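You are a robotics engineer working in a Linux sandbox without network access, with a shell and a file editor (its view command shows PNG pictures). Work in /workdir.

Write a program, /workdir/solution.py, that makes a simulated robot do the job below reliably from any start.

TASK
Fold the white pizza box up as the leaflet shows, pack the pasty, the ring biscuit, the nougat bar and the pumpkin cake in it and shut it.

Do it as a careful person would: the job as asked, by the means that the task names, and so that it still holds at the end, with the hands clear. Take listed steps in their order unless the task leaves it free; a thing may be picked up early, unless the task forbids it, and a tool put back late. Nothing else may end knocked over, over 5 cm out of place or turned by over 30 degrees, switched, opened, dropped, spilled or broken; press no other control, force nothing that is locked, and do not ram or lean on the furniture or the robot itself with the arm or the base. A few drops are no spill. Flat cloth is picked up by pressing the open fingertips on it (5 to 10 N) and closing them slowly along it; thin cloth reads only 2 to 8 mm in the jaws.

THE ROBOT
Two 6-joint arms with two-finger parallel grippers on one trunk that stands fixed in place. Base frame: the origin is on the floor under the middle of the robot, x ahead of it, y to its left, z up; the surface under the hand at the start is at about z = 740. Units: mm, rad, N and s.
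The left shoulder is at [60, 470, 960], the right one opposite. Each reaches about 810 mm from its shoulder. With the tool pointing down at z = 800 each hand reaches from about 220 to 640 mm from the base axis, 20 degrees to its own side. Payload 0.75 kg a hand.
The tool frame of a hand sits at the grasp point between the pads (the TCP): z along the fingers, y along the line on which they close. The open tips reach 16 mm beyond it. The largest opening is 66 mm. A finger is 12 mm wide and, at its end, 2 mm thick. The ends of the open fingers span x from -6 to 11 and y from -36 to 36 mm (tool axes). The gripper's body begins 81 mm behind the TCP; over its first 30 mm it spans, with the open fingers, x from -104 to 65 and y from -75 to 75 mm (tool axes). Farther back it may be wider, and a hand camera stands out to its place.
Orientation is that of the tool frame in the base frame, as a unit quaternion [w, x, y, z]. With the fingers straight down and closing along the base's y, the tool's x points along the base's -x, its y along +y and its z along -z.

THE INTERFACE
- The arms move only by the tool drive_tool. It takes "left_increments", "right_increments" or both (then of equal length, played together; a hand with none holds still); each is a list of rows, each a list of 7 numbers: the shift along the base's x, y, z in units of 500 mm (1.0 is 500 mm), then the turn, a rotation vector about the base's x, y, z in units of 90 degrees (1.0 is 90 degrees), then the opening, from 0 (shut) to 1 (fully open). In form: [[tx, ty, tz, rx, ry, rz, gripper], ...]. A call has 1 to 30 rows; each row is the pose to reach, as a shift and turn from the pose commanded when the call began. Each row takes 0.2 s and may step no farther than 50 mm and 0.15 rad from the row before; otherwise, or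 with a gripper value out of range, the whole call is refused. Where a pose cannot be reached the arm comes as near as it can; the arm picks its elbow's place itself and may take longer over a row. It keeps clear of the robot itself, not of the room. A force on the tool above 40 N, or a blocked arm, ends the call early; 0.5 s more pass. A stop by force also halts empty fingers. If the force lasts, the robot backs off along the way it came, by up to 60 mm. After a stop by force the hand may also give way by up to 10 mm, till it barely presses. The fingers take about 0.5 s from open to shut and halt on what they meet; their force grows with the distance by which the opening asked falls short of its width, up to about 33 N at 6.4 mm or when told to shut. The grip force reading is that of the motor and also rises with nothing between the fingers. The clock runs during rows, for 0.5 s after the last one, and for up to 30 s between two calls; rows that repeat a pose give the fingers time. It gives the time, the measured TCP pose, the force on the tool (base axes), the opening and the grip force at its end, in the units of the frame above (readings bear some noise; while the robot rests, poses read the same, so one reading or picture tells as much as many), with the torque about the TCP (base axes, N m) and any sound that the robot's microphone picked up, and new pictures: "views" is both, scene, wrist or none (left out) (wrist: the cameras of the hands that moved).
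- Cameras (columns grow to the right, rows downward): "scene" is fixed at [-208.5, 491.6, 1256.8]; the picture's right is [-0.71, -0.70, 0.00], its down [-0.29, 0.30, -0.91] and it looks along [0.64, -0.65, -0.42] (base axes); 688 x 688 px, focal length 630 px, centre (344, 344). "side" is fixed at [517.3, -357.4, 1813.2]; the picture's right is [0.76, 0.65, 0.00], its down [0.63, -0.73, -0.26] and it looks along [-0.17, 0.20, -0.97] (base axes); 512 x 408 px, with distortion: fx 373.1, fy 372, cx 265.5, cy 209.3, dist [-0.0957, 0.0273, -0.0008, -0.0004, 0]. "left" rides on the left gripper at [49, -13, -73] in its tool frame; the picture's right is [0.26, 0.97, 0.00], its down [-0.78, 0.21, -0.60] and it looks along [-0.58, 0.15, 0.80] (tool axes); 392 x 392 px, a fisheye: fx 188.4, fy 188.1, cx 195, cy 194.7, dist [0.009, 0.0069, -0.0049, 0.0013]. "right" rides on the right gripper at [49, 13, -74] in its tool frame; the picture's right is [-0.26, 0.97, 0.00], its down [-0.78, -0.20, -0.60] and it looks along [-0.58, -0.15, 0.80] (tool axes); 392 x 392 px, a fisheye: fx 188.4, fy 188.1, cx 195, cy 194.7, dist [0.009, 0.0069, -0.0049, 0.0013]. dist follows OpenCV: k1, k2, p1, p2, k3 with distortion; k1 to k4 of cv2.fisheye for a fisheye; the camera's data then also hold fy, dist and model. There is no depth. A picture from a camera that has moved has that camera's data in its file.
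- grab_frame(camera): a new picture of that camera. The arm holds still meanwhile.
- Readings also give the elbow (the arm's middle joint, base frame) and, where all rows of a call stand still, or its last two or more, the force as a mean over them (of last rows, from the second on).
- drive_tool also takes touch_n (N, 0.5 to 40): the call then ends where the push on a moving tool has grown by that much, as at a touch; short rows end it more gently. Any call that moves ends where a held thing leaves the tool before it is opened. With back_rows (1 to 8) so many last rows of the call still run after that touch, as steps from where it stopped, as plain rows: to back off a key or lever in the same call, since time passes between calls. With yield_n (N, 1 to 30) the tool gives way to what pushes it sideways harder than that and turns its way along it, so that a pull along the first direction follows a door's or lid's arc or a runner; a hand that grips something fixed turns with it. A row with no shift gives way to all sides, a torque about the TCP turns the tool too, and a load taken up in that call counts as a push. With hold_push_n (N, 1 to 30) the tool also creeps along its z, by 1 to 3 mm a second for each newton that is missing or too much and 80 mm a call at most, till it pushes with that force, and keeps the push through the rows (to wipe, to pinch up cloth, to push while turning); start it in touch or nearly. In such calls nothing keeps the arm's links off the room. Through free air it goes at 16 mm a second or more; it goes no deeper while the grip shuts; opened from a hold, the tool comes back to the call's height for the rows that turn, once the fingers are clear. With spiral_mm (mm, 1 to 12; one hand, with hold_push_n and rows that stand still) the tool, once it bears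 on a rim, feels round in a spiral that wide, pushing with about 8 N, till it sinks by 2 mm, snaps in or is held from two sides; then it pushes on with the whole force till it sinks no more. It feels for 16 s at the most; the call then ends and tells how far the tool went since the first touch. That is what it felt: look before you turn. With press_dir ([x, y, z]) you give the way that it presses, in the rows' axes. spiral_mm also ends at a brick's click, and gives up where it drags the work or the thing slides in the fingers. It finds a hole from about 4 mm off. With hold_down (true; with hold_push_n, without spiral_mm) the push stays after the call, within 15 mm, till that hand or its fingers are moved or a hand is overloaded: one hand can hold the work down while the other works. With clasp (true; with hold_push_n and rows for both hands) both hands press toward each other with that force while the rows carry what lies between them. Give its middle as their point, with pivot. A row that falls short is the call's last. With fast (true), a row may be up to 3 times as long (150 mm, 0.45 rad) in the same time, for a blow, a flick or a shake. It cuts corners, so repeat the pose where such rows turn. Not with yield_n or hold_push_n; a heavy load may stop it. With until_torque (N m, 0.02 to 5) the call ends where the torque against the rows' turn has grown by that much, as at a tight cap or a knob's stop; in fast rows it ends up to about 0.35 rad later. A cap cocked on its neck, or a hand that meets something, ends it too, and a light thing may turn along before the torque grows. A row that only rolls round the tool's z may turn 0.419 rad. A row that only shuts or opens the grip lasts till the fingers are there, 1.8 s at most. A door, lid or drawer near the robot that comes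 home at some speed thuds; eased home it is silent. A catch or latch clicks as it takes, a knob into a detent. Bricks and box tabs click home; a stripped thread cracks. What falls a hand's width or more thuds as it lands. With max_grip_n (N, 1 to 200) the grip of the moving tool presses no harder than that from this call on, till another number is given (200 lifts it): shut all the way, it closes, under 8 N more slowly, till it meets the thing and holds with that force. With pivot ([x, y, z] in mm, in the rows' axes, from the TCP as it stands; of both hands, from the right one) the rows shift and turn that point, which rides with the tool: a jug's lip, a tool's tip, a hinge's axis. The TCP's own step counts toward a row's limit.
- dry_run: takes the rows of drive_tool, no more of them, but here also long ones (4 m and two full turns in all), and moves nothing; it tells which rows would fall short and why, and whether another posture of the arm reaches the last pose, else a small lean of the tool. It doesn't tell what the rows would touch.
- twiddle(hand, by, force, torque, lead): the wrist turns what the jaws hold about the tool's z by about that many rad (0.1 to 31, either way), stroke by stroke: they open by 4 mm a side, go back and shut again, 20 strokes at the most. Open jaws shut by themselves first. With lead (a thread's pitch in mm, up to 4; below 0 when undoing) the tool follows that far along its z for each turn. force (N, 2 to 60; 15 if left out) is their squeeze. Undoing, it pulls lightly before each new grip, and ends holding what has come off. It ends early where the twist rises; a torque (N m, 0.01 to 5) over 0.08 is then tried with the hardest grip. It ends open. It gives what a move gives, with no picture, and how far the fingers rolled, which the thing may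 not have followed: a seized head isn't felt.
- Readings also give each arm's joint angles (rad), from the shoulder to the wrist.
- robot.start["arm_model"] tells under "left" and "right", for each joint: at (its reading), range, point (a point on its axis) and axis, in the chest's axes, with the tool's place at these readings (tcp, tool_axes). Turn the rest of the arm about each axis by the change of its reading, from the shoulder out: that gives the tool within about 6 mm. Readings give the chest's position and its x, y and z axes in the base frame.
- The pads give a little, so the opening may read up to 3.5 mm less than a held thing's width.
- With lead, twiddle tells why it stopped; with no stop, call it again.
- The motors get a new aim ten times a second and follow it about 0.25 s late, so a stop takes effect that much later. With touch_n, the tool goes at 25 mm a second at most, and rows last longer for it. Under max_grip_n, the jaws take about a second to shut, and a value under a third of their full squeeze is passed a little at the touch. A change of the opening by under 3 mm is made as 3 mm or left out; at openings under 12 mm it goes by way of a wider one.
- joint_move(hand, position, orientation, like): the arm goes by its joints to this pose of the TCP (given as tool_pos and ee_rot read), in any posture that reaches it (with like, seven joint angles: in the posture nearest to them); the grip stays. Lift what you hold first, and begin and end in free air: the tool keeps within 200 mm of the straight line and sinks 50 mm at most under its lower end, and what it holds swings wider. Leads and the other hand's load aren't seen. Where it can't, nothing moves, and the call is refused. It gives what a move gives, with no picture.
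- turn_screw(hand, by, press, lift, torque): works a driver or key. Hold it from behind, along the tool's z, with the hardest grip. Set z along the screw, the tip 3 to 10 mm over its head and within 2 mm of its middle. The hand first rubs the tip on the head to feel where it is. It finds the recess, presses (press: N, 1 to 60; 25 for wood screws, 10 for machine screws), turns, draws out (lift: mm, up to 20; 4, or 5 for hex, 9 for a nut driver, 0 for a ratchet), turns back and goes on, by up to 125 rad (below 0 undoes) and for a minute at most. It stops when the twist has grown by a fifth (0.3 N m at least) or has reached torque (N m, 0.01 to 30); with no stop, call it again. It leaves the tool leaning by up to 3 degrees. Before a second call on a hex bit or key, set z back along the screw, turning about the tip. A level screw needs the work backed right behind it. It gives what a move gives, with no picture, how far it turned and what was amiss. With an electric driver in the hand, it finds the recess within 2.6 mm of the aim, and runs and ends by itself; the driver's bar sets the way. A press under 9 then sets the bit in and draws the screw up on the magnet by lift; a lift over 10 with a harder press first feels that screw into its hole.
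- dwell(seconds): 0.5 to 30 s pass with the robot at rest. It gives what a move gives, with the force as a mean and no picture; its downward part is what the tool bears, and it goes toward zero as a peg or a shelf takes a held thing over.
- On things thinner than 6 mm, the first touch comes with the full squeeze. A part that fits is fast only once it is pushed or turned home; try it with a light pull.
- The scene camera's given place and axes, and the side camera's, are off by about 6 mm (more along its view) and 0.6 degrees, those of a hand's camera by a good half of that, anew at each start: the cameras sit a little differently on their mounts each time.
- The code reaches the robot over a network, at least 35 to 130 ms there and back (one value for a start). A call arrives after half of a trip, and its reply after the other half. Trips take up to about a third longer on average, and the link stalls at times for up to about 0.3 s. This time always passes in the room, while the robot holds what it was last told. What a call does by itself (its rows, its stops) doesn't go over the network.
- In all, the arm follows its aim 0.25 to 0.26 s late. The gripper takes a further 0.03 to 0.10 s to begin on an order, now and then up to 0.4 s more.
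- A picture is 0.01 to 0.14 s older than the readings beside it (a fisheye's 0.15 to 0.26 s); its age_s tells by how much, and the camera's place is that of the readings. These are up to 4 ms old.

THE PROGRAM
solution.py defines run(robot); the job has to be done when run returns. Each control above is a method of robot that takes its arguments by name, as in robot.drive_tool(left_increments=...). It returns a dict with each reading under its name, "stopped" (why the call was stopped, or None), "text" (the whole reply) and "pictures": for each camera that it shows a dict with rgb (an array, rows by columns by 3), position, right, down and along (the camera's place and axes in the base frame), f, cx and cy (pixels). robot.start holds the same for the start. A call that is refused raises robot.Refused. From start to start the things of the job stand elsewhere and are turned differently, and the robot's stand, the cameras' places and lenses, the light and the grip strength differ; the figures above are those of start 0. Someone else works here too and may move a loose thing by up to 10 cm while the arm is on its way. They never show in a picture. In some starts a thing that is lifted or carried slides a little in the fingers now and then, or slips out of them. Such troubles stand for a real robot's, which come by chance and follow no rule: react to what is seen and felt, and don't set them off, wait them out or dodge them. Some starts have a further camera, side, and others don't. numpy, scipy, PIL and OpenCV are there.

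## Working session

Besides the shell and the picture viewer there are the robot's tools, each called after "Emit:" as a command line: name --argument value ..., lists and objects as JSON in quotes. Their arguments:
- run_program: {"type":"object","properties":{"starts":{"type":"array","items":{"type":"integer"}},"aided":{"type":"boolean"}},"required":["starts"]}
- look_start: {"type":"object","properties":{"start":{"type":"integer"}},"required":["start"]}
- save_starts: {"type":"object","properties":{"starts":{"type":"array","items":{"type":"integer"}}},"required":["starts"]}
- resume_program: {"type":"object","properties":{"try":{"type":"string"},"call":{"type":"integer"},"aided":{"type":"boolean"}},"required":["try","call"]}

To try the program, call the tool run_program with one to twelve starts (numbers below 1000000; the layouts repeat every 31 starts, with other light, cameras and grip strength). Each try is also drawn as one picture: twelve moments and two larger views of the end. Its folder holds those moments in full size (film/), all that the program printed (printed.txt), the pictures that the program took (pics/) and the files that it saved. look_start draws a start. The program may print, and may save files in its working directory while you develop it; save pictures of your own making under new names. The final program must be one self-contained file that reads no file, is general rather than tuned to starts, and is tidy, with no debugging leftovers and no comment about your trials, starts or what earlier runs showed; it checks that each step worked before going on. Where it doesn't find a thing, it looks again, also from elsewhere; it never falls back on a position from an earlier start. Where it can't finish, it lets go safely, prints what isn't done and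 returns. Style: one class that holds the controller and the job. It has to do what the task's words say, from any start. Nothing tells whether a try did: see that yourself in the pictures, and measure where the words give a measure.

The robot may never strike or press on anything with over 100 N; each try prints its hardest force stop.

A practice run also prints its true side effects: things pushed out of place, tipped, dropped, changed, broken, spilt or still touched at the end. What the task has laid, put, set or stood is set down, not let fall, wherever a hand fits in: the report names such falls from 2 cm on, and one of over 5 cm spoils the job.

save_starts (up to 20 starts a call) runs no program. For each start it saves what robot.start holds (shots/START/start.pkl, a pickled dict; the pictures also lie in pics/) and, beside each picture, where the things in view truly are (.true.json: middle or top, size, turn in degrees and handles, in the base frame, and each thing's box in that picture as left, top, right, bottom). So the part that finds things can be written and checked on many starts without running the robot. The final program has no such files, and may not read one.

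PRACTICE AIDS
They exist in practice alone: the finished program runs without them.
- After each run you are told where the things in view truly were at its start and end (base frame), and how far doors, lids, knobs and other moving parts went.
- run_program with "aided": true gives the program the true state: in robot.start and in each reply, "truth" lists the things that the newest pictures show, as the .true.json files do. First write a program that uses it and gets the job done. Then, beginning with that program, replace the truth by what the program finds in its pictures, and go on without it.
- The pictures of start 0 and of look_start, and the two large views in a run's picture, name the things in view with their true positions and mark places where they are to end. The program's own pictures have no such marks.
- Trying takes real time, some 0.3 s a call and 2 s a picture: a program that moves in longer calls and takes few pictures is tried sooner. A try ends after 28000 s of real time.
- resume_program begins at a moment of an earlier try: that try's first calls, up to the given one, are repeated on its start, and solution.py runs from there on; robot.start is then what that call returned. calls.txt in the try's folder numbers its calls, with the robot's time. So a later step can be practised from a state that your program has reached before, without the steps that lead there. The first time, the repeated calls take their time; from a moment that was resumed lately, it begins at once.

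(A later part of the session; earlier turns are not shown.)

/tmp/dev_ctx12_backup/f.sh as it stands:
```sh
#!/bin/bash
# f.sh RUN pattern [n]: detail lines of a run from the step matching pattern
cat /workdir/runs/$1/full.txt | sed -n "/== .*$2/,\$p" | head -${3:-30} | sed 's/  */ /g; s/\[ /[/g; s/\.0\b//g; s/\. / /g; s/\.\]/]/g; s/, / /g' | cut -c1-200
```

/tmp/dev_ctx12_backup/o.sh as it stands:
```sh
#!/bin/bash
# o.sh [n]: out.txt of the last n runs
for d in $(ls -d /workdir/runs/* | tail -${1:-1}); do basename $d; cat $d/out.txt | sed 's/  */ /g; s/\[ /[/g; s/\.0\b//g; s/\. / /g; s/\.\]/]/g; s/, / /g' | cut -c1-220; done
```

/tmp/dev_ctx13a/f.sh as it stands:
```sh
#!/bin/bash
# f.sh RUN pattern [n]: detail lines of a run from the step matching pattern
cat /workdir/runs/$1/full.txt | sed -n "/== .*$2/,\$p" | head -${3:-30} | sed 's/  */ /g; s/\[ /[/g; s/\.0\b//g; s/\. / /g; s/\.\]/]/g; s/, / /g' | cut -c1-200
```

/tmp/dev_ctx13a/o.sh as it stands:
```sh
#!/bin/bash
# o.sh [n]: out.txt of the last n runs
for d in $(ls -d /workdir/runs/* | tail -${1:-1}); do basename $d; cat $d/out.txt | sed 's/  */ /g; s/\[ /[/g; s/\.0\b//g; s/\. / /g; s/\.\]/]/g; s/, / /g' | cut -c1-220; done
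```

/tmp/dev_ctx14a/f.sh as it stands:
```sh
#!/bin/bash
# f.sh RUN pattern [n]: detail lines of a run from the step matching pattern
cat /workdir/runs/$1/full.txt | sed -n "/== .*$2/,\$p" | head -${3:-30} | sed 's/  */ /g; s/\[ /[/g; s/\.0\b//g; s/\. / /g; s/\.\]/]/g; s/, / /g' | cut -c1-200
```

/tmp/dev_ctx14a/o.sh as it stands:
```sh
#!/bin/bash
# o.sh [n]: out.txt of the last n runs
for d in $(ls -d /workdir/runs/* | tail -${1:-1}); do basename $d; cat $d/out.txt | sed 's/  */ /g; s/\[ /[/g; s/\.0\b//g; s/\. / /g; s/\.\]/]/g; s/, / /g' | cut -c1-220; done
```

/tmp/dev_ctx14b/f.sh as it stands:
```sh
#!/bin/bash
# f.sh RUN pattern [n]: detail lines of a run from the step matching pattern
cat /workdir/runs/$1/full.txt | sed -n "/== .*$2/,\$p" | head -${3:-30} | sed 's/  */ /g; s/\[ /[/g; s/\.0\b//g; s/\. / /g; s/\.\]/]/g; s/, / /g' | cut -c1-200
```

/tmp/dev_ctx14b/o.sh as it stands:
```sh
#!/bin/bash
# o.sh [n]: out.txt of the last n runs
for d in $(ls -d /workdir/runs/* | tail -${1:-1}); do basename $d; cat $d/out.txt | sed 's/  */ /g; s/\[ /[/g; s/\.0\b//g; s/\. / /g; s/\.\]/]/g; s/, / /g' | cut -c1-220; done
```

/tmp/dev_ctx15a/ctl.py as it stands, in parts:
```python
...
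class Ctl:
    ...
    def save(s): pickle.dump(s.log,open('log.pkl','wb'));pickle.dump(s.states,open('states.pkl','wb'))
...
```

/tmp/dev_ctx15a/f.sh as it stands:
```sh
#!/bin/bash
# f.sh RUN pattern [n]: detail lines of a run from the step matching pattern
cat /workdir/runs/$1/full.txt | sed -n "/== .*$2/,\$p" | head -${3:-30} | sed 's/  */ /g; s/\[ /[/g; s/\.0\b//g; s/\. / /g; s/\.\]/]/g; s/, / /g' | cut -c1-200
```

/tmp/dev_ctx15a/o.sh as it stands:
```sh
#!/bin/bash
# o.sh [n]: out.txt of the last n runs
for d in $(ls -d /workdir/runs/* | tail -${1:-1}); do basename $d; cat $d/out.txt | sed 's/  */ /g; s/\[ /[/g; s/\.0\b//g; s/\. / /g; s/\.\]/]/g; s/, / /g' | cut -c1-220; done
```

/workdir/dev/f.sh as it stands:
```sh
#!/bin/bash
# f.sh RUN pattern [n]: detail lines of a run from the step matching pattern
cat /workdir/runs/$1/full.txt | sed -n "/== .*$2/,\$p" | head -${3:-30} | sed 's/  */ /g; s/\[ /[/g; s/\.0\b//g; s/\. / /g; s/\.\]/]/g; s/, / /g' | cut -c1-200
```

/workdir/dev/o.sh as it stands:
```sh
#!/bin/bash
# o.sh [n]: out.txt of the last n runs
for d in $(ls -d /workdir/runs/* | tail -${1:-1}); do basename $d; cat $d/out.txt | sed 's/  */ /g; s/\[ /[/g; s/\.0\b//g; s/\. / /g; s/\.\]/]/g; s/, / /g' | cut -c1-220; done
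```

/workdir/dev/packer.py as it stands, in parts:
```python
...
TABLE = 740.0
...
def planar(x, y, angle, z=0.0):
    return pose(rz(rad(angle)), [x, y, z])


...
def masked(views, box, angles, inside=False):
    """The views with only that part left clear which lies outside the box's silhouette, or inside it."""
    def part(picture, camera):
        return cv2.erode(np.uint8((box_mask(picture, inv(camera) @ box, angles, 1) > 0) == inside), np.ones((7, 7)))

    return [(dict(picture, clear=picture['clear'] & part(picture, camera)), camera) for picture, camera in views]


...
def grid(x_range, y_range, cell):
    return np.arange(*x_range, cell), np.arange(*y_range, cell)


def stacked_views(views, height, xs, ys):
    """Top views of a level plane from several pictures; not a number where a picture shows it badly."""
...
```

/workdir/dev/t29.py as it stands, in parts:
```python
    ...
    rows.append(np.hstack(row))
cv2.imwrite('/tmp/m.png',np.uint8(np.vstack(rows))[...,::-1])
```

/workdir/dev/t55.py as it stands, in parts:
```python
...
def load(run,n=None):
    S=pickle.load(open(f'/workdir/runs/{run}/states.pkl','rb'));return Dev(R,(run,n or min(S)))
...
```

Emit:
run_program --starts '[1020,1028]' --aided true

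```text
start 1020: the program ran to its end; ended at 2383 s after 1031 calls; force stops 0; side effects: bake sheet was pushed out of place; picture: runs/108_start1020/film.png
truly, at the start (base frame, mm): white pizza box middle [397.0, -227.0, 741.0], turned -155.0 degrees; pasty middle [579.0, 139.0, 754.0], turned -117.0 degrees; white pizza box inside top [397.0, -228.0, 742.0], turned -155.0 degrees; ring biscuit middle [520.0, 189.0, 753.0], turned -121.0 degrees; nougat bar middle [452.0, 208.0, 753.0], turned -124.0 degrees; pumpkin cake middle [407.0, 247.0, 754.0], turned -119.0 degrees; white pizza box right front ear middle [239.0, -167.0, 741.0], turned to -0.0 degrees (shut 90.0, open 0.0); white pizza box wall top middle [332.0, -92.0, 741.0], turned to -0.0 degrees (shut 90.0, open 0.0); white pizza box inner wall middle [321.0, -67.0, 741.0], turned to 0.0 degrees (shut 90.0, open 0.0); white pizza box front wall middle [345.0, -117.0, 741.0], turned to -0.0 degrees (shut 90.0, open 0.0); baking sheet middle [494.0, 190.0, 744.0], turned -121.0 degrees; white pizza box right side middle [291.0, -277.0, 741.0], turned to 0.0 degrees (shut 90.0, open 0.0); white pizza box left front ear middle [449.0, -66.0, 741.0], turned to -0.0 degrees (shut 90.0, open 0.0); white pizza box left side middle [502.0, -176.0, 741.0], turned to 0.0 degrees (shut 90.0, open 0.0); white pizza box right back ear middle [343.0, -385.0, 741.0], turned to 0.0 degrees (shut 90.0, open 0.0); white pizza box back wall middle [449.0, -336.0, 741.0], turned to -0.0 degrees (shut 90.0, open 0.0)
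truly, at the end (base frame, mm): white pizza box middle [402.0, -194.0, 741.0], turned -174.0 degrees; pasty middle [438.0, -227.0, 753.0], turned -79.0 degrees; white pizza box inside top [403.0, -196.0, 742.0], turned -174.0 degrees; ring biscuit middle [371.0, -160.0, 751.0], turned 171.0 degrees; nougat bar middle [370.0, -239.0, 751.0], turned -85.0 degrees; pumpkin cake middle [433.0, -156.0, 752.0], turned -84.0 degrees; white pizza box right lid wing middle [338.0, -421.0, 821.0], turned to 90.2 degrees (shut 90.0, open 0.0); baking sheet middle [495.0, 127.0, 744.0], turned -98.0 degrees; white pizza box lid middle [425.0, -417.0, 801.0], turned to -2.3 degrees (shut 90.0, open 0.0); white pizza box lid flap middle [434.0, -503.0, 860.0], turned to 56.3 degrees (shut 90.0, open 0.0); white pizza box right back ear middle [348.0, -293.0, 766.0], turned to 89.4 degrees (shut 90.0, open 0.0); white pizza box left lid wing middle [509.0, -404.0, 821.0], turned to 96.2 degrees (shut 90.0, open 0.0); white pizza box wall top middle [393.0, -102.0, 792.0], turned to 92.1 degrees (shut 90.0, open 0.0); white pizza box back wall middle [414.0, -312.0, 753.0], turned to 26.5 degrees (shut 90.0, open 0.0); white pizza box left front ear middle [455.0, -96.0, 767.0], turned to 89.6 degrees (shut 90.0, open 0.0); white pizza box front wall middle [393.0, -99.0, 767.0], turned to 89.5 degrees (shut 90.0, open 0.0)
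truly, parts that move: white pizza box right front ear turns from 90 (shut) to 0 (open) degrees: -0 at the start, -11.1 to 153.5 on the way, 89.6 at the end; white pizza box wall top turns from 90 (shut) to 0 (open) degrees: -0 at the start, -0 to 151.3 on the way, 92.1 at the end; white pizza box inner wall turns from 90 (shut) to 0 (open) degrees: 0 at the start, -0.3 to 106.5 on the way, 87 at the end; white pizza box front wall turns from 90 (shut) to 0 (open) degrees: -0 at the start, -0.1 to 90.1 on the way, 89.5 at the end; white pizza box right side turns from 90 (shut) to 0 (open) degrees: 0 at the start, 0 to 141.3 on the way, 89.7 at the end; white pizza box left front ear turns from 90 (shut) to 0 (open) degrees: -0 at the start, -16.1 to 149.8 on the way, 89.6 at the end; white pizza box left side turns from 90 (shut) to 0 (open) degrees: 0 at the start, 0 to 143.2 on the way, 89.3 at the end; white pizza box right back ear turns from 90 (shut) to 0 (open) degrees: 0 at the start, -11.1 to 152.3 on the way, 89.4 at the end

start 1028: the program ran to its end; ended at 1713 s after 736 calls; force stops 0; side effects: none; picture: runs/108_start1028/film.png
truly, at the start (base frame, mm): white pizza box middle [442.0, -278.0, 741.0], turned 165.0 degrees; pasty middle [562.0, 67.0, 754.0], turned -94.0 degrees; white pizza box inside top [442.0, -279.0, 742.0], turned 165.0 degrees; ring biscuit middle [488.0, 89.0, 753.0], turned -98.0 degrees; nougat bar middle [418.0, 81.0, 753.0], turned -101.0 degrees; pumpkin cake middle [362.0, 98.0, 754.0], turned -96.0 degrees; white pizza box right front ear middle [361.0, -130.0, 741.0], turned to -0.0 degrees (shut 90.0, open 0.0); white pizza box right side middle [329.0, -248.0, 741.0], turned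 to 0.0 degrees (shut 90.0, open 0.0); baking sheet middle [464.0, 80.0, 744.0], turned -98.0 degrees; white pizza box front wall middle [473.0, -161.0, 741.0], turned to -0.0 degrees (shut 90.0, open 0.0); white pizza box wall top middle [480.0, -134.0, 741.0], turned to -0.0 degrees (shut 90.0, open 0.0); white pizza box inner wall middle [487.0, -107.0, 741.0], turned to 0.0 degrees (shut 90.0, open 0.0); white pizza box right back ear middle [299.0, -365.0, 741.0], turned to 0.0 degrees (shut 90.0, open 0.0); white pizza box left front ear middle [586.0, -190.0, 741.0], turned to -0.0 degrees (shut 90.0, open 0.0); white pizza box back wall middle [411.0, -395.0, 741.0], turned to -0.0 degrees (shut 90.0, open 0.0); white pizza box left side middle [555.0, -308.0, 741.0], turned to 0.0 degrees (shut 90.0, open 0.0)
truly, at the end (base frame, mm): white pizza box middle [396.0, -140.0, 741.0], turned 180.0 degrees; pasty middle [562.0, 67.0, 754.0], turned -94.0 degrees; white pizza box inside top [396.0, -141.0, 743.0], turned 180.0 degrees; ring biscuit middle [488.0, 89.0, 753.0], turned -98.0 degrees; nougat bar middle [418.0, 81.0, 753.0], turned -101.0 degrees; pumpkin cake middle [362.0, 98.0, 754.0], turned -96.0 degrees; white pizza box inner wall middle [397.0, -38.0, 793.0], turned to 70.0 degrees (shut 90.0, open 0.0); white pizza box wall top middle [397.0, -14.0, 784.0], turned to 43.9 degrees (shut 90.0, open 0.0); white pizza box left front ear middle [461.0, -46.0, 769.0], turned to 86.9 degrees (shut 90.0, open 0.0); white pizza box front wall middle [397.0, -28.0, 761.0], turned to 52.6 degrees (shut 90.0, open 0.0); white pizza box left side middle [489.0, -140.0, 767.0], turned to 85.5 degrees (shut 90.0, open 0.0); white pizza box right front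 ear middle [333.0, -45.0, 769.0], turned to 87.0 degrees (shut 90.0, open 0.0); white pizza box right side middle [303.0, -139.0, 767.0], turned to 85.5 degrees (shut 90.0, open 0.0); white pizza box left back ear middle [461.0, -235.0, 768.0], turned to 86.1 degrees (shut 90.0, open 0.0); baking sheet middle [464.0, 80.0, 744.0], turned -98.0 degrees; white pizza box right back ear middle [329.0, -235.0, 768.0], turned to 82.6 degrees (shut 90.0, open 0.0)
truly, parts that move: white pizza box right front ear turns from 90 (shut) to 0 (open) degrees: -0 at the start, -13.3 to 156.4 on the way, 87 at the end; white pizza box right side turns from 90 (shut) to 0 (open) degrees: 0 at the start, 0 to 142.3 on the way, 85.5 at the end; white pizza box front wall turns from 90 (shut) to 0 (open) degrees: -0 at the start, -0.1 to 90.7 on the way, 52.6 at the end; white pizza box wall top turns from 90 (shut) to 0 (open) degrees: -0 at the start, -0 to 152.1 on the way, 43.9 at the end; white pizza box inner wall turns from 90 (shut) to 0 (open) degrees: 0 at the start, -1.2 to 134.5 on the way, 70 at the end; white pizza box right back ear turns from 90 (shut) to 0 (open) degrees: 0 at the start, -13.3 to 145.3 on the way, 82.6 at the end; white pizza box left front ear turns from 90 (shut) to 0 (open) degrees: -0 at the start, -13.5 to 149.7 on the way, 86.9 at the end; white pizza box back wall turns from 90 (shut) to 0 (open) degrees: -0 at the start, -3.4 to 1.5 on the way, -2.9 at the end
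```

```bash
cd /workdir; cp solution.py dev/aided_script.txt; cp dev/solution_v3.txt solution.py; sh dev/o.sh 2
```

```text
108_start1020
gauge [-2.9 -2.5] -0.5
# cal 55 t172
# FolRigSidUp 113 t304 Ls0 Rs84 Lf0 Rf-1 Lb0 Rb-1
move [397 -227] 25 [400 -196] 5 right side
# FolLefSidUp 194 t494 Ls85 Rs83 Lf-4 Rf-1 Lb-4 Rb-1
# FolLefFroEarIn 216 t544 Ls74 Rs83 Lf87 Rf-1 Lb-4 Rb-1
# FolLefBacEarIn 238 t598 Ls73 Rs83 Lf87 Rf-1 Lb90 Rb-1
# FolRigFroEarIn 259 t649 Ls73 Rs73 Lf87 Rf90 Lb90 Rb-1
# FolRigBacEarIn 282 t702 Ls73 Rs76 Lf87 Rf90 Lb90 Rb82
move [369 -208] 6 [410 -244] -10 left side
# PryTopOfFroWalUp 326 t793 F-0 A34 B1
# CreTopOfFroWal 367 t888 F0 A87 B2
# StaRigSidUpr 379 t916 Ls83 Rs84 Lf87 Rf90 Lb89 Rb82
# StaLefSidUpr 391 t944 Ls86 Rs84 Lf87 Rf90 Lb89 Rb82
# FolFroWalUp 489 t1186 Ls85 Rs84 Lf87 Rf90 F47 A74 B-0
move [396 -280] -7 [400 -196] 0 right side
TEXT 543 heard: click click
# RolInnWalOve 546 t1295 Ls89 Rs90 Lf90 Rf90 F90 A86 B93
# PreLefBacEarIn 566 t1339 Ls89 Rs90 Lf90 Rf90 Lb101 Rb81
# PreRigBacEarIn 585 t1384 Ls89 Rs90 Lf90 Rf90 Lb101 Rb90
move [398 -200] -1 [400 -256] 25 front wall
# FolLefLidWinIn 651 t1537 K-0 L0 Lw96 Rw0 P0
# FolRigLidWinIn 711 t1665 K-0 L0 Lw96 Rw95 P0
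# FolLidFlaIn 758 t1762 K-0 L0 Lw96 Rw95 P57
move [389 -225] 25 [400 -196] 5 front wall
# RaiBacWal 802 t1856 K27 L-2 Lw96 Rw90 P56
spot 816 pump 150 1.1 [13.7 204.3] -7
spot 816 past 150 0.9 [-66.3 -50.2] 85
tray [0 0] [467.3 234.5] -172 [448 304] -123
spot 853 noug 350 1 [3.3 2.6] -2
move [400 -192] 6 [340 -76] 10 front wall
# BriBoxWitRea 870 t2033 K26 L-2 Lw96 Rw90 P56
# PacPumCak 886 t2066 K26 L-2 Lw96 Rw90 P56
# PacNouBar 904 t2098 K26 L-2 Lw96 Rw90 P56
# PacRinBis 919 t2127 K26 L-2 Lw96 Rw90 P56
# PacPas 935 t2158 K26 L-2 Lw96 Rw90 P56
move [342 -75] 10 [400 -196] 5 front wall
tray [20 40] [493.7 175.7] 174 [510 169] -123
tray [120 60] [516 114] -172 [540 55] -113
tray [-50 -60] [516 114] -172 [491 137] -107
tray [120 60] [516 114] -172 [536 76] -102
tray [-60 -60] [516 114] -172 [495 127] -98
# PutTraBac 1031 t2382 K26 L-2 Lw96 Rw90 P56
108_start1028
gauge [0.1 0.9] -0
# cal 54 t174
# FolLefSidUp 124 t353 Ls84 Rs0 Lf-1 Rf0 Lb-1 Rb0
# FolRigSidUp 196 t523 Ls84 Rs85 Lf-1 Rf0 Lb-1 Rb0
# FolLefFroEarIn 218 t575 Ls75 Rs84 Lf87 Rf0 Lb-1 Rb0
# FolLefBacEarIn 240 t635 Ls72 Rs84 Lf87 Rf0 Lb88 Rb0
# FolRigFroEarIn 262 t691 Ls72 Rs73 Lf87 Rf91 Lb88 Rb0
# FolRigBacEarIn 284 t745 Ls72 Rs76 Lf87 Rf91 Lb88 Rb84
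# PryTopOfFroWalUp 317 t816 F-0 A34 B1
# CreTopOfFroWal 361 t914 F0 A86 B2
# StaLefSidUpr 373 t943 Ls85 Rs76 Lf87 Rf91 Lb88 Rb84
# StaRigSidUpr 385 t972 Ls85 Rs85 Lf87 Rf91 Lb88 Rb84
# FolFroWalUp 447 t1131 Ls84 Rs85 Lf87 Rf91 F42 A70 B-1
poor 0.62
move [415 -312] -11 [400 -196] 0 right side
again 527 the tabs of the inner wall did not click
loc 539 [0.1 0.2 -0.1] 0.77 Ls86>86 Rs86>83 Lf86>73 Lb87>73 Rf87>72 Rb83>86 A42>27 F52>53 B72>45
again 596 the tabs of the inner wall did not click
TEXT 600 heard: thud
loc 608 [-0.1 -1.1 -0.1] 0.82 Ls86>85 Rs86>84 Lf86>68 Lb87>84 Rf86>70 Rb83>87 A38>15 F52>52 B77>58
again 666 the tabs of the inner wall did not click
loc 678 [0.4 -1.2 -0.2] 0.83 Ls87>86 Rs86>84 Lf87>75 Lb86>85 Rf87>78 Rb83>91 A46>11 F53>53 B69>59
again 733 the tabs of the inner wall did not click
TROUBLE 736 the tabs of the inner wall did not click ['attempt' 'lock_front']
```

```bash
cd /workdir; ls -t dev | head -50 | tr '\n' ' '; echo; grep -l "find_tray" dev/*.py /tmp/*.py; ls runs/*/log.pkl | wc -l; nproc; free -g | head -2; sh dev/f.sh 108_start1028 "rolling the inner" 60
```

```text
aided_script.txt __pycache__ solution_v3.txt packer.py fake.py p_job.py m1.png p_plan.py t55.py p_geo.py p_see.py t54.py t53.py t52.py t51.py t50.py t49.py m3.png m2.png t48.py solution_v2.txt p_ctl.py solution_v1.txt lint.py t47.py t46.py t45.py t44.py t43.py t42.py t41.py t40.py final.py t38.py t31.py t39.py ov.py t36.py t37.py t35.py t34.py t33.py har.py t32.py t30.py foods.pkl maps.pkl t29.py t28.py t24.py 
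dev/p_geo.py
dev/p_see.py
dev/packer.py
dev/t12.py
dev/t40.py
dev/t47.py
/tmp/final.py
/tmp/packer_before.py
/tmp/solution_v1.py
178
2
               total        used        free      shared  buff/cache   available
Mem:               3           0           3           0           0           3
== rolling the inner wall over
poor 0.62
loc 458 [0 0.2 0 ] 0.84 Ls84>85 Rs85>84 Lf87>88 Lb87>87 Rf91>85 Rb84>86 A70>73 F42>40
move [415 -312] -11 [400 -196] 0 right side
check 460 right 153 0.93
loc 469 [-0.8 -0.5 -0.3] 0.91
check 472 right 169 0.89
down [-26 -43.3 2.2] [39.3 -43.3 0.9] g 65.3 0.1 F [4 4 12] Ls84 Rs84 Lf87 Rf91 F39 A70 B-1 box [400.1 -197.3] -1
held [-26.1 -43.8 3.2] [13.3 -43.8 42.8] g 55.8 0 F [2 -2 21] Ls84 Rs84 Lf92 Rf92 F85 A70 B-1 box [399.5 -197.9] -1
-48 64 7 [-49.3 51.3 71.6] [7.3 42.3 39 ] g 65.9 0.1 F [0 -3 4] Ls85 Rs85 Lf93 Rf94 F85 A74 B2 box [399.1 -197.9] -1
-48 52 1 [-51.8 51.9 46.3] [5.6 46 14.5] g 65.9 0.2 F [2 -10 4] Ls90 Rs91 Lf93 Rf94 F85 A94 B9 box [394.2 -193.7] -4
-48 45 1 [-53.6 47.8 47 ] [3.6 41.9 14.9] g 65.9 0 F [-4 5 4] Ls90 Rs90 Lf92 Rf94 F85 A96 B4 box [394.2 -193.7] -4
-47 39 2 [-54.1 46 43.5] [3 40.1 11.1] g 65.9 0 F [-4 4 4] Ls90 Rs91 Lf92 Rf94 F85 A95 B8 box [394.2 -193.7] -4
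STOP 486 row 2 (left hand): slip
-45 33 1 [-46.8 44.9 31.3] [5.7 40.1 2.4] g 60.2 1.3 F [-0 2 4] Ls91 Rs91 Lf90 Rf91 F87 A92 B28 box [394.2 -193.7] -4
-42 28 1 [-44.9 45 27.3] [1.1 40.6 2.4] g 52.5 1.8 F [-2 7 5] Ls91 Rs91 Lf90 Rf90 F88 A98 B26 box [394.2 -193.7] -3
STOP 490 row 2 (left hand): slip
-37 23 1 [-37.5 44.3 23 ] [0.4 40.4 2.2] g 43.4 3.1 F [-1 8 16] Ls91 Rs91 Lf90 Rf90 F88 A98 B36 box [395.5 -194.7] -3
-30 19 1 [-33.4 44 21.1] [0.3 40.4 2.5] g 38.7 13.1 F [5 -4 2] Ls91 Rs91 Lf90 Rf90 F88 A97 B42 box [395.5 -194.7] -3
-25 16 1 [-31.8 44.3 20 ] [0.5 40.7 2.2] g 37.1 17.9 F [8 -11 0] Ls91 Rs91 Lf90 Rf90 F88 A97 B45 box [395.5 -194.7] -3
-23 15 2 [-29.4 44.2 19.9] [1 41.1 2.9] g 35 18.1 F [10 -12 -0] Ls91 Rs91 Lf90 Rf90 F88 A96 B49 box [395.1 -194.2] -3
upright [-25.7 -43.9 3.8] [12.4 -43.4 4.3] g 38.1 0.1 F [-5 -1 17] Ls91 Rs91 Lf90 Rf90 F89 A16 B134 box [391.1 -197 ] -4
left away [-27.1 -44.3 2 ] [11.5 -43.8 2.3] g 38.6 0.1 F [-3 0 18] Ls91 Rs91 Lf90 Rf90 F89 A18 B132 box [392.1 -197.2] -3
a 29 [-26.7 -43.7 2.2] [3.9 -43.3 2 ] g 30.6 1.6 F [-10 -7 13] Ls90 Rs91 Lf90 Rf90 F88 A33 B119 box [394.8 -196.2] -3
a 23 [-26.8 -43.7 2.2] [1.3 -43.4 2 ] g 28.2 19.1 F [-9 -9 12] Ls90 Rs91 Lf90 Rf90 F88 A34 B118 box [397.2 -193.7] -2
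a 18 [-26.7 -43.9 2.2] [1.5 -43.6 2 ] g 28.2 19.4 F [-7 -9 13] Ls90 Rs91 Lf90 Rf90 F88 A34 B118 box [398 -192.7] -2
a 14 [-26.6 -44.1 2.2] [1.6 -43.8 2 ] g 28.2 19.8 F [-8 -10 12] Ls90 Rs91 Lf90 Rf90 F88 A34 B118 box [398.6 -191.7] -2
r 0 [-26.7 -43.8 2.2] [1 -43.4 2.1] g 27.7 31.5 F [6 8 4] Ls90 Rs91 Lf90 Rf90 F89 A34 B119 box [398.5 -191.8] -2
r -3 [-25.8 -43.9 3.4] [1.4 -43.5 1.9] g 27.2 29.5 F [-4 -6 5] Ls90 Rs91 Lf90 Rf90 F89 A29 B124 box [398.4 -194.2] -2
r -6 [-25.7 -43.9 5 ] [1.1 -43.6 2.1] g 27 29.8 F [-5 -6 6] Ls90 Rs91 Lf90 Rf90 F89 A28 B125 box [398.8 -194 ] -2
r 0 [-25.7 -43.8 2.2] [1.3 -43.5 2.1] g 27 28.9 F [7 6 5] Ls90 Rs91 Lf90 Rf90 F89 A27 B126 box [399.8 -193.5] -2
r None [-27.8 -43.8 2.2] [6.8 -43.7 2.4] g 34.6 0 F [5 7 4] Ls90 Rs90 Lf90 Rf90 F88 A40 B111 box [400.2 -195.5] -2
r 0 [-25.9 -44 2.3] [1.5 -44.1 2.5] g 27.4 33 F [4 5 1] Ls90 Rs90 Lf90 Rf90 F89 A27 B125 box [400 -194.5] -2
r 5 [-26 -43.6 2.5] [1.7 -43.6 4.7] g 27.8 32.8 F [4 6 5] Ls88 Rs88 Lf90 Rf90 F90 A26 B125 box [399.8 -194.7] -2
r 10 [-25.9 -43.7 6.3] [2.3 -43.6 11 ] g 28.6 32.8 F [3 5 11] Ls87 Rs87 Lf90 Rf90 F91 A25 B126 box [399.8 -194.7] -2
r 0 [-25.3 -43.9 5 ] [2.2 -44 5.1] g 27.5 33.5 F [-5 -6 9] Ls87 Rs87 Lf90 Rf90 F90 A24 B127 box [400.4 -195.9] -2
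r None [-33.7 -43.3 2.1] [2 -43.7 2.1] g 35.7 1 F [6 6 5] Ls87 Rs87 Lf89 Rf89 F88 A44 B99 box [401 -192.9] -1
r 0 [-26.9 -43.5 2.3] [1.4 -43.6 2.4] g 28.3 32.7 F [4 5 3] Ls87 Rs87 Lf90 Rf90 F90 A34 B118 box [400.4 -196.5] -1
r -6 [-26.3 -43.7 5.2] [1 -43.8 2.3] g 27.5 33 F [-8 -9 9] Ls87 Rs87 Lf90 Rf90 F90 A29 B123 box [400.3 -197.1] -1
r 0 [-26.3 -43.3 2.4] [1.2 -43.5 2.3] g 27.5 32.8 F [5 3 7] Ls87 Rs87 Lf90 Rf90 F90 A28 B124 box [402.2 -195.9] -1
r None [-26.8 -43.4 2.2] [8.6 -43.6 2.3] g 35.4 0 F [5 5 5] Ls87 Rs87 Lf90 Rf90 F90 A29 B123 box [401.1 -198.7] -1
r 0 [-26.2 -43.4 2 ] [1.3 -43.5 2.2] g 27.5 33.2 F [6 7 3] Ls87 Rs87 Lf90 Rf90 F90 A29 B123 box [401.2 -196.7] -1
r -9 [-26.7 -43.8 6.5] [0.3 -44 2 ] g 27.4 33.1 F [-6 -9 8] Ls87 Rs87 Lf90 Rf90 F90 A27 B125 box [400.2 -196.7] -1
r 0 [-25.9 -43.3 2.1] [1.3 -43.4 2 ] g 27.2 33.3 F [4 4 6] Ls87 Rs87 Lf90 Rf90 F90 A27 B126 box [401.8 -195.7] -1
r 7 [-26.1 -43.4 2.6] [2 -43.5 5.9] g 28.3 33.4 F [6 4 7] Ls87 Rs87 Lf90 Rf90 F90 A26 B125 box [401.8 -195.7] -1
r 0 [-25.2 -43.7 5.1] [2 -43.8 5 ] g 27.2 33.2 F [-8 -8 10] Ls87 Rs87 Lf90 Rf90 F90 A25 B127 box [400.4 -195.9] -1
r None [-25.3 -43.7 3.6] [9.7 -43.9 3.8] g 35 0 F [4 5 4] Ls87 Rs87 Lf90 Rf90 F90 A25 B128 box [400.1 -198.7] -1
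again 527 the tabs of the inner wall did not click
loc 539 [0.1 0.2 -0.1] 0.77 Ls86>86 Rs86>83 Lf86>73 Lb87>73 Rf87>72 Rb83>86 A42>27 F52>53 B72>45
check 541 right 112 0.72
down [-32.5 -44.8 2.1] [32.8 -44.7 0.7] g 65.3 0.1 F [8 8 17] Ls86 Rs86 Lf86 Rf87 F52 A42 B72 box [395.4 -180.1] -1
held [-33.2 -45 3.2] [9.1 -45.1 45.5] g 59.8 0.1 F [3 0 19] Ls85 Rs85 Lf90 Rf91 F88 A43 B68 box [395.4 -180.3] -1
-48 64 2 [-49.4 48.8 68 ] [7.3 40 35.6] g 65.9 0 F [1 -2 1] Ls85 Rs85 Lf91 Rf91 F89 A43 B68 box [395.2 -180.3] -1
-48 52 1 [-45.5 49.2 49.4] [11.6 41 17.6] g 65.9 0.1 F [-0 -2 2] Ls85 Rs85 Lf91 Rf91 F89 A43 B68 box [395.2 -180.3] -1
-48 45 1 [-47.3 47.8 45.1] [9.8 39.3 13.3] g 65.9 0 F [-4 5 2] Ls85 Rs85 Lf91 Rf91 F89 A43 B68 box [395.2 -180.3] -1
-47 39 1 [-48.2 48.1 40.4] [8.8 39.5 8.3] g 65.9 0 F [-0 3 2] Ls85 Rs85 Lf91 Rf91 F89 A45 B68 box [395.2 -180.3] -1
-45 33 1 [-45.6 47.8 34.5] [5.3 40.1 5.7] g 59 0.1 F [1 -2 3] Ls85 Rs85 Lf91 Rf91 F89 A48 B73 box [395.2 -180.3] -1
-42 28 1 [-41.3 48.5 29.7] [4.5 41.6 3.7] g 53.1 0.2 F [2 -3 2] Ls85 Rs85 Lf91 Rf91 F89 A46 B82 box [395.2 -180.3] -1
-37 23 1 [-36.5 49.1 25.6] [1 43.3 4.4] g 43.5 1.5 F [2 -0 4] Ls86 Rs86 Lf90 Rf90 F89 A45 B91 box [395.2 -180.3] -1
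STOP 560 row 2 (left hand): slip
```

```bash
cd /workdir; sed -n '/    def roll_over/,/    def raise_back/p' dev/p_job.py; sed -n '/^def stacked_views/,/^def edge_field/p' dev/p_geo.py; sed -n '/    def look_round/,/    def seek_tray/p' dev/p_see.py
```

```text
    def roll_over(self):
        """The right hand stands the front wall up, the left one hooks the inner wall down, the right one shuts it."""
        name = 'front wall'
        self.make_room((0, 50), right={0: [caging(32, -1, OPEN), caging(32, 45, 56), caging(4, 0, 6)]},
                       left={0: [hooking(-48, 84, OPEN), hooking(-48, 42, OPEN), hooking(-23, 14, 29)]})
        start = min(67 - 51.7 * np.cos(rad(self.angles[name])), 32)
        cage, hook = self.on_box(caging), self.on_box(hooking)

        def holding(lean, angle, inside=start):
            return lean, min(pushing_gap(51.7, inside, angle, lean), OPEN)

        self.land('right', lambda z: cage(start - np.clip(0.3 * (z - 8), 0, 10), -1, OPEN, z), OPEN, PRESS, high=100)
        self.expect(name, 65, 40)
        self.expect('inner wall', 45, 40)
        self.tell('down', 'right', name)
        self.work(partial(cage, start), [(-1, OPEN), holding(0, 58), holding(8, 68), holding(22, 76), holding(35, 82),
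                                         holding(45, 85)], 17, 10)
        self.tell('held', 'right', name)
        self.hook_down(hook)
        steps = [(inside, *holding(45, 87, inside)) for inside in np.linspace(start, 36, 5)]
        self.follow('right', [cage(*step) for step in steps], [step[2] for step in steps], press=4, onward=True)
        self.work(partial(cage, 36), [holding(lean, 88, 36) for lean in (45, 30, 15, 0)], 10)
        self.tell('upright', 'right', name)
        steps = ((-27, 18, 40), (-30, 26, 46), (-28, 36, 52), (-24, 48, 54), (-18, 64, 54), (-8, 90, 54), (20, 140, 54))
        self.follow('left', [hook(*step) for step in steps], [step[2] for step in steps], onward=True)
        self.park('left')
        self.tell('left away', 'right', name)
        for inside in (29, 23, 18, 14):
            self.line('right', cage(inside, 0, inside + 1.5), inside + 1.5, step=3, hold=1, press=4, onward=True,
                      max_grip_n=20)
            self.tell(f'a {inside}', 'right', name)
        self.click(cage)

    def hook_down(self, hook):
        """A left fingertip presses the inner wall down and follows it round, but only as far as it has given way."""
        self.travel('left', hook(-30, 120, OPEN), OPEN, over=130)
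        self.line('left', hook(-48, 84, OPEN), learn=True)
        self.settle('left', hook(-48, 80, OPEN))
        beyond, force = np.zeros(3), 0
        for x, z, opening in ((-48, 64, 66), (-48, 52, 66), (-48, 45, 66), (-47, 39, 64), (-45, 33, 59), (-42, 28, 53),
                              (-37, 23, 45), (-30, 19, 37), (-25, 16, 31), (-23, 15, 29)):
            T = hook(x, z, opening)
            for more in (0, 3, 6, 9, 12):
                self.line('left', pose(p=beyond) @ T, opening, step=5, hold=1, press=force + more, onward=True,
                          max_grip_n=20)
                lag = (self.tool('left') - T)[:3, 3]
                beyond[:2], force = np.clip(beyond - 0.5 * lag, -12, 12)[:2], np.clip(1.4 * (lag[2] - 2), 1, 14)
                self.tell(f'{x} {z} {force + more:.0f}', 'left', 'front wall')
                if lag[2] > 21:
                    raise Trouble('the inner wall does not go down')
                if lag[2] < 10:
                    break

    def click(self, cage):
        """Squeezes the doubled front wall and rocks it, until its tabs drop into their slots."""
        for lean in (0, -3, -6, 0, None, 0, 5, 10, 0, None, 0, -6, 0, None, 0, -9, 0, 7, 0, None):
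            gap = self.gap('right')
            if lean is None:
                self.line('right', cage(gap + 5, 0, gap + 8), gap + 8, step=2, hold=3, press=2, onward=True)
            else:
                T = cage(gap * np.cos(rad(lean)) - 2, lean, gap, max(-gap * np.sin(rad(lean)), 0))
                self.line('right', T, 0, step=3, hold=2, press=2, onward=True, max_grip_n=200)
            self.tell(f'r {lean}', 'right', 'front wall')
            if not lean and 'click' in self.heard:
                break
        self.line('right', cage(17, 0, 30, 1), 30, hold=2, onward=True)
        self.leave('right', partial(cage, 17, 0, 30))

    def lock_front(self):
        if 'click' not in self.heard:
            self.roll_over()
        if 'click' not in self.heard:
            raise Trouble('the tabs of the inner wall did not click')
        for name in PANELS:
            if name in ('front wall', 'wall top', 'inner wall') or 'side' in name or 'front ear' in name:
                self.expect(name, 90, 0.5)

    def raise_back(self):
def stacked_views(views, height, xs, ys):
    """Top views of a level plane from several pictures; not a number where a picture shows it badly."""
    images = []
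    for picture, camera in views:
        image, seen = top_view(picture, camera, planar(0, 0, 0, height), xs, ys)
        seen &= np.hypot(*np.meshgrid(xs - camera[0, 3], ys - camera[1, 3])) < 1.7 * (camera[2, 3] - height)
        images.append(np.where(seen[..., None], image, np.nan))
    return np.array(images)


def quantile(stack, share):
    """A quantile along the first axis, leaving out what is not a number."""
    index = np.int32((np.isfinite(stack).sum(0) - 1).clip(0) * share + 0.5)
    return np.take_along_axis(np.sort(stack, 0), index[None], 0)[0]


def whiteness(image):
    return image[..., 2] / (image[..., 0] + 8)


def drawn(shapes, xs, ys):
    """A mask of polygons on a grid."""
    mask = np.zeros((len(ys), len(xs)), np.uint8)
    for shape in shapes:
        cv2.fillPoly(mask, [np.int32((shape[:, :2] - [xs[0], ys[0]]) / (xs[1] - xs[0]) * 8)], 1, shift=3)
    return mask


def matches(image, xs, ys, shapes, band, angles):
    """For each angle, the place where an image is highest on the shapes and lowest round them; best first."""
    cell = xs[1] - xs[0]
    half = int((max(norm(shape[:, :2], axis=1).max() for shape in shapes) + band) / cell) + 1
    span, found = np.arange(-half, half + 1) * cell, []
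    for angle in angles:
        inside = drawn([apply(planar(0, 0, angle), shape) for shape in shapes], span, span)
        disc = cv2.getStructuringElement(cv2.MORPH_ELLIPSE, (2 * int(band / cell) + 1,) * 2)
        around = cv2.dilate(inside, disc) - inside
        score = cv2.filter2D(np.float32(np.nan_to_num(image)), -1,
                             np.float32(inside / inside.sum() - around / around.sum()),
                             borderType=cv2.BORDER_CONSTANT)
        row, column = np.unravel_index(np.argmax(score), score.shape)
        found.append((score[row, column], planar(xs[column], ys[row], angle, TABLE)))
    return sorted(found, key=lambda item: -item[0])


def rectangle(length, width):
    return np.array([[1, 1, 0], [-1, 1, 0], [-1, -1, 0], [1, -1, 0]]) * [length / 2, width / 2, 0]


def box_shapes(angles):
    return [apply(P, FACES[name]) for name, P in panel_poses(angles).items()]


def box_candidates(picture, camera, angles, count):
    """Places on the table where the picture looks most like the box, best first."""
    xs, ys = grid((-150, 1150), (-1000, 600), 8.0)
    image, seen = top_view(picture, camera, planar(0, 0, 0, TABLE), xs, ys)
    seen &= image[..., 0] > 70
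    if seen.sum() < 500:
        return []
    low, high = np.percentile(whiteness(image)[seen], [25, 95])
    card = np.clip(3 * (2 * whiteness(image) - low - high) / (high - low + 0.05), -1, 1) * seen
    best = []
    for _, B in matches(card, xs, ys, box_shapes(angles), 36, range(-60, 61, 4)):
        if all(apart(B, other)[0] > 40 or apart(B, other)[1] > 0.12 for other in best):
            best.append(B)
    return best[:count]


def edge_field(stack, faint):
    def look_round(self, views):
        """Finds the table's edge, the leaflet and the tray."""
        self.edge, self.leaflet = survey(views, self.box)
        self.seek_tray(views)
        self.park('left')

    def seek_tray(self, views):
```

```bash
cd /workdir/dev; cat t47.py | head -40; cat > t56.py <<'E'
"""cache of tray views: top-view stacks with truth"""
import pickle,glob,os,sys
from packer import *
out=[]
runs=sorted(glob.glob('/workdir/runs/*/log.pkl'))[-62:]
for f in runs:
    try: L=pickle.load(open(f,'rb'))
    except Exception as e: continue
    groups=[];cur=[]
    for e in L:
        if e['name']=='left' and 'baking sheet' in e['truth'] and e['cam'][2,3]-TABLE>215 and e['n']>300:
            if cur and e['n']-cur[-1]['n']>4 or len(cur)==3: groups.append(cur);cur=[]
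            cur.append(e)
    groups.append(cur)
    groups=[g for g in groups if len(g)==3]
    first=[e for e in L if e['n']<62 and e['name'] in('left','right')]
    print(f.split('/')[3],len(L),len(groups),[ (e['name'][0],e['n']) for e in first][-5:])
E
python t56.py | tail -70 | cut -c1-130
```

```text
from packer import *
import pickle
def ev(o):
    run,n,v,t,box,ang=o;T=planar(*t['centre'][:2],t['yaw']+90)
    F=find_tray(masked(v,box,ang))
    return (run,n,999,0) if F is None else (run,n,norm((F-T)[:2,3]),(heading(F)-heading(T)+90)%180-90)
if __name__=='__main__':
    R=[ev(o) for o in pickle.load(open('/tmp/trays.pkl','rb')) if o[1]!='first']
    print(len(R),np.percentile([r[2] for r in R],[50,90,100]),np.percentile([abs(r[3]) for r in R],[50,90,100]),[r for r in R if r[2]>14])
094_start1 140 1 [('l', 50), ('l', 52), ('l', 54), ('r', 57), ('r', 59)]
094_start13 33 0 [('l', 49), ('l', 51), ('l', 53), ('r', 56), ('r', 58)]
094_start22 67 0 [('l', 50), ('l', 52), ('l', 54), ('r', 57), ('r', 59)]
094_start24 65 0 [('l', 51), ('l', 53), ('l', 55), ('r', 58), ('r', 60)]
094_start30 154 1 [('l', 50), ('l', 52), ('l', 54), ('r', 57), ('r', 59)]
094_start5 144 1 [('l', 49), ('l', 51), ('l', 53), ('r', 56), ('r', 58)]
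094_start7 144 1 [('l', 50), ('l', 52), ('l', 54), ('r', 57), ('r', 59)]
094_start8 162 1 [('l', 50), ('l', 52), ('l', 54), ('r', 57), ('r', 59)]
095_start310 0 0 []
095_start312 0 0 []
095_start313 0 0 []
095_start316 0 0 []
095_start319 0 0 []
095_start320 0 0 []
095_start323 0 0 []
095_start334 0 0 []
096_start310 37 0 [('l', 50), ('l', 52), ('l', 54), ('r', 57), ('r', 59)]
097_start310 231 5 [('l', 50), ('l', 52), ('l', 54), ('r', 57), ('r', 59)]
097_start312 204 1 [('l', 50), ('l', 52), ('l', 54), ('r', 57), ('r', 59)]
097_start313 241 4 [('l', 52), ('l', 54), ('r', 57), ('r', 59), ('r', 61)]
097_start316 2 0 [('r', 5), ('r', 7)]
097_start319 194 1 [('l', 51), ('l', 53), ('r', 56), ('r', 58), ('r', 60)]
097_start320 215 1 [('l', 50), ('l', 52), ('l', 54), ('r', 57), ('r', 59)]
097_start323 119 0 [('l', 51), ('l', 53), ('r', 56), ('r', 58), ('r', 60)]
097_start334 224 1 [('l', 52), ('l', 54), ('r', 57), ('r', 59), ('r', 61)]
098_start345 276 0 [('r', 51), ('r', 54), ('r', 56), ('r', 58), ('r', 60)]
098_start347 276 0 [('r', 51), ('r', 54), ('r', 56), ('r', 58), ('r', 60)]
098_start353 202 3 [('l', 51), ('l', 53), ('r', 56), ('r', 58), ('r', 61)]
098_start355 220 3 [('l', 50), ('l', 52), ('l', 54), ('r', 57), ('r', 59)]
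098_start356 224 4 [('l', 50), ('l', 52), ('l', 54), ('r', 57), ('r', 59)]
098_start357 322 35 [('l', 50), ('l', 52), ('l', 54), ('r', 57), ('r', 59)]
098_start359 214 3 [('l', 51), ('l', 53), ('r', 56), ('r', 58), ('r', 60)]
098_start360 214 3 [('l', 51), ('l', 53), ('r', 56), ('r', 58), ('r', 61)]
098_start361 276 3 [('l', 50), ('l', 52), ('l', 54), ('r', 57), ('r', 59)]
098_start362 283 4 [('l', 51), ('l', 53), ('r', 56), ('r', 58), ('r', 60)]
098_start364 246 1 [('r', 53), ('r', 55), ('r', 57), ('r', 59), ('r', 61)]
098_start366 276 0 [('r', 53), ('r', 55), ('r', 57), ('r', 59), ('r', 61)]
099_start345 222 3 [('l', 50), ('l', 52), ('l', 54), ('r', 57), ('r', 59)]
099_start347 221 1 [('l', 50), ('l', 52), ('l', 54), ('r', 57), ('r', 59)]
099_start357 217 3 [('l', 50), ('l', 52), ('l', 54), ('r', 57), ('r', 59)]
099_start361 214 1 [('l', 50), ('l', 52), ('l', 54), ('r', 57), ('r', 59)]
099_start366 216 2 [('l', 51), ('l', 53), ('r', 56), ('r', 58), ('r', 61)]
099_start377 265 18 [('l', 51), ('l', 53), ('r', 56), ('r', 58), ('r', 61)]
099_start379 210 3 [('l', 52), ('l', 54), ('r', 57), ('r', 59), ('r', 61)]
099_start380 226 1 [('l', 50), ('l', 52), ('l', 54), ('r', 57), ('r', 59)]
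099_start398 208 1 [('l', 51), ('l', 53), ('r', 56), ('r', 58), ('r', 61)]
099_start399 220 3 [('l', 51), ('l', 53), ('r', 56), ('r', 58), ('r', 60)]
099_start400 226 3 [('l', 52), ('l', 54), ('r', 57), ('r', 59), ('r', 61)]
099_start401 240 3 [('l', 51), ('l', 53), ('r', 56), ('r', 58), ('r', 60)]
102_start1002 122 0 [('l', 50), ('l', 52), ('l', 54), ('r', 57), ('r', 59)]
102_start313 124 0 [('l', 51), ('l', 53), ('r', 56), ('r', 58), ('r', 60)]
102_start355 122 0 [('l', 50), ('l', 52), ('l', 54), ('r', 57), ('r', 59)]
102_start357 125 0 [('l', 50), ('l', 52), ('l', 54), ('r', 57), ('r', 59)]
102_start364 122 0 [('l', 51), ('l', 53), ('r', 56), ('r', 58), ('r', 61)]
102_start380 127 0 [('l', 52), ('l', 54), ('r', 57), ('r', 59), ('r', 61)]
104_start1016 57 0 [('l', 51), ('l', 53), ('l', 55), ('r', 58), ('r', 60)]
104_start1017 214 1 [('l', 51), ('l', 53), ('r', 56), ('r', 58), ('r', 61)]
104_start1020 282 15 [('l', 52), ('l', 54), ('r', 57), ('r', 59), ('r', 61)]
105_start1017 12 0 []
106_start1017 7 0 []
108_start1020 258 13 [('l', 52), ('l', 54), ('r', 57), ('r', 59), ('r', 61)]
108_start1028 140 0 [('l', 51), ('l', 53), ('r', 56), ('r', 58), ('r', 61)]
```

```bash
cd /workdir/dev; cat > t56.py <<'E'
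"""cache of tray views: top-view stacks with truth"""
import pickle,glob,os,sys
from packer import *
from multiprocessing import Pool
xs,ys=grid((100, 950), (-250, 500), 4.0)
def one(f):
    try: L=pickle.load(open(f,'rb'))
    except Exception as e: return []
    groups=[];cur=[]
    for e in L:
        if e['name']=='left' and 'baking sheet' in e['truth'] and e['cam'][2,3]-TABLE>215 and e['n']>300:
            if cur and e['n']-cur[-1]['n']>4 or len(cur)==3: groups.append(cur);cur=[]
            cur.append(e)
    groups.append(cur)
    groups=[g for g in groups if len(g)==3 and 'baking sheet' in g[-1]['seen']]
    if '1020' not in f: groups=groups[:3]
    first=[e for e in L if e['n']<62 and e['name']=='left'][-3:]
    if len(first)==3 and 'baking sheet' in first[-1]['truth']: groups.append(first)
    out=[]
    for g in groups:
        v=[(dict(e['p'],smooth=cv2.GaussianBlur(np.float32(e['p']['rgb']),(0,0),0.7)),e['cam']) for e in g]
        t=g[-1]['truth']['baking sheet']
        if g is not first: v=masked(v,g[-1]['box'],g[-1]['angles'])
        out.append((f.split('/')[3],g[-1]['n'],np.float16(stacked_views(v,TABLE+7,xs,ys)),planar(*t['centre'][:2],t['yaw']+90)))
    return out
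if __name__=='__main__':
    runs=sorted(glob.glob('/workdir/runs/*/log.pkl'))[-62:]
    with Pool(2) as p: out=sum(p.map(one,runs,1),[])
    pickle.dump(out,open('/tmp/tray2.pkl','wb'));print(len(out))
E
grep -n "smooth" p_*.py | head; time python t56.py; cat > t57.py <<'E'
import pickle
from packer import *
from PIL import Image
D=pickle.load(open('/tmp/tray2.pkl','rb'))
S=[d for d in D if d[0]=='108_start1020'];S=[S[-1],S[0],S[5]]+[d for d in D if d[0] in('104_start1016','098_start357')][:2]
rows=[]
for run,n,st,T in S:
    st=np.float32(st);m=np.nan_to_num(np.nanmedian(st,0));R,G,B=m.transpose(2,0,1)
    g=lambda a,lo,hi:np.repeat(np.clip((a-lo)/(hi-lo)*255,0,255)[...,None],3,2)
    rows.append(np.hstack([m,g(G-R,-100,0),g(-R,-255,0),g(-(R-B),-160,0),g(G-1.5*R,-200,0),g(-G,-255,0)]))
Image.fromarray(np.uint8(np.vstack(rows))).save('/tmp/m.png')
E
python t57.py 2>/dev/null
```

```text
p_geo.py:548:    r, g, b = (sample(picture['smooth'][..., i], line) for i in range(3))
p_see.py:9:        """A picture, with a smoothed copy and the part of it that is worth looking at, and its camera's pose."""
p_see.py:14:        picture = dict(picture, clear=clear, smooth=cv2.GaussianBlur(np.float32(picture['rgb']), (0, 0), 0.7))multiprocessing.pool.RemoteTraceback: 
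"""
Traceback (most recent call last):
  File "/workdir/dev/t56.py", line 15, in one
    groups=[g for g in groups if len(g)==3 and 'baking sheet' in g[-1]['seen']]
                                                                 ~~~~~^^^^^^^^
KeyError: 'seen'
"""

The above exception was the direct cause of the following exception:

Traceback (most recent call last):
  File "/workdir/dev/t56.py", line 28, in <module>
    with Pool(2) as p: out=sum(p.map(one,runs,1),[])
                               ~~~~~^^^^^^^^^^^^
KeyError: 'seen'

real	0m2.928s
user	0m3.296s
sys	0m1.835s
```

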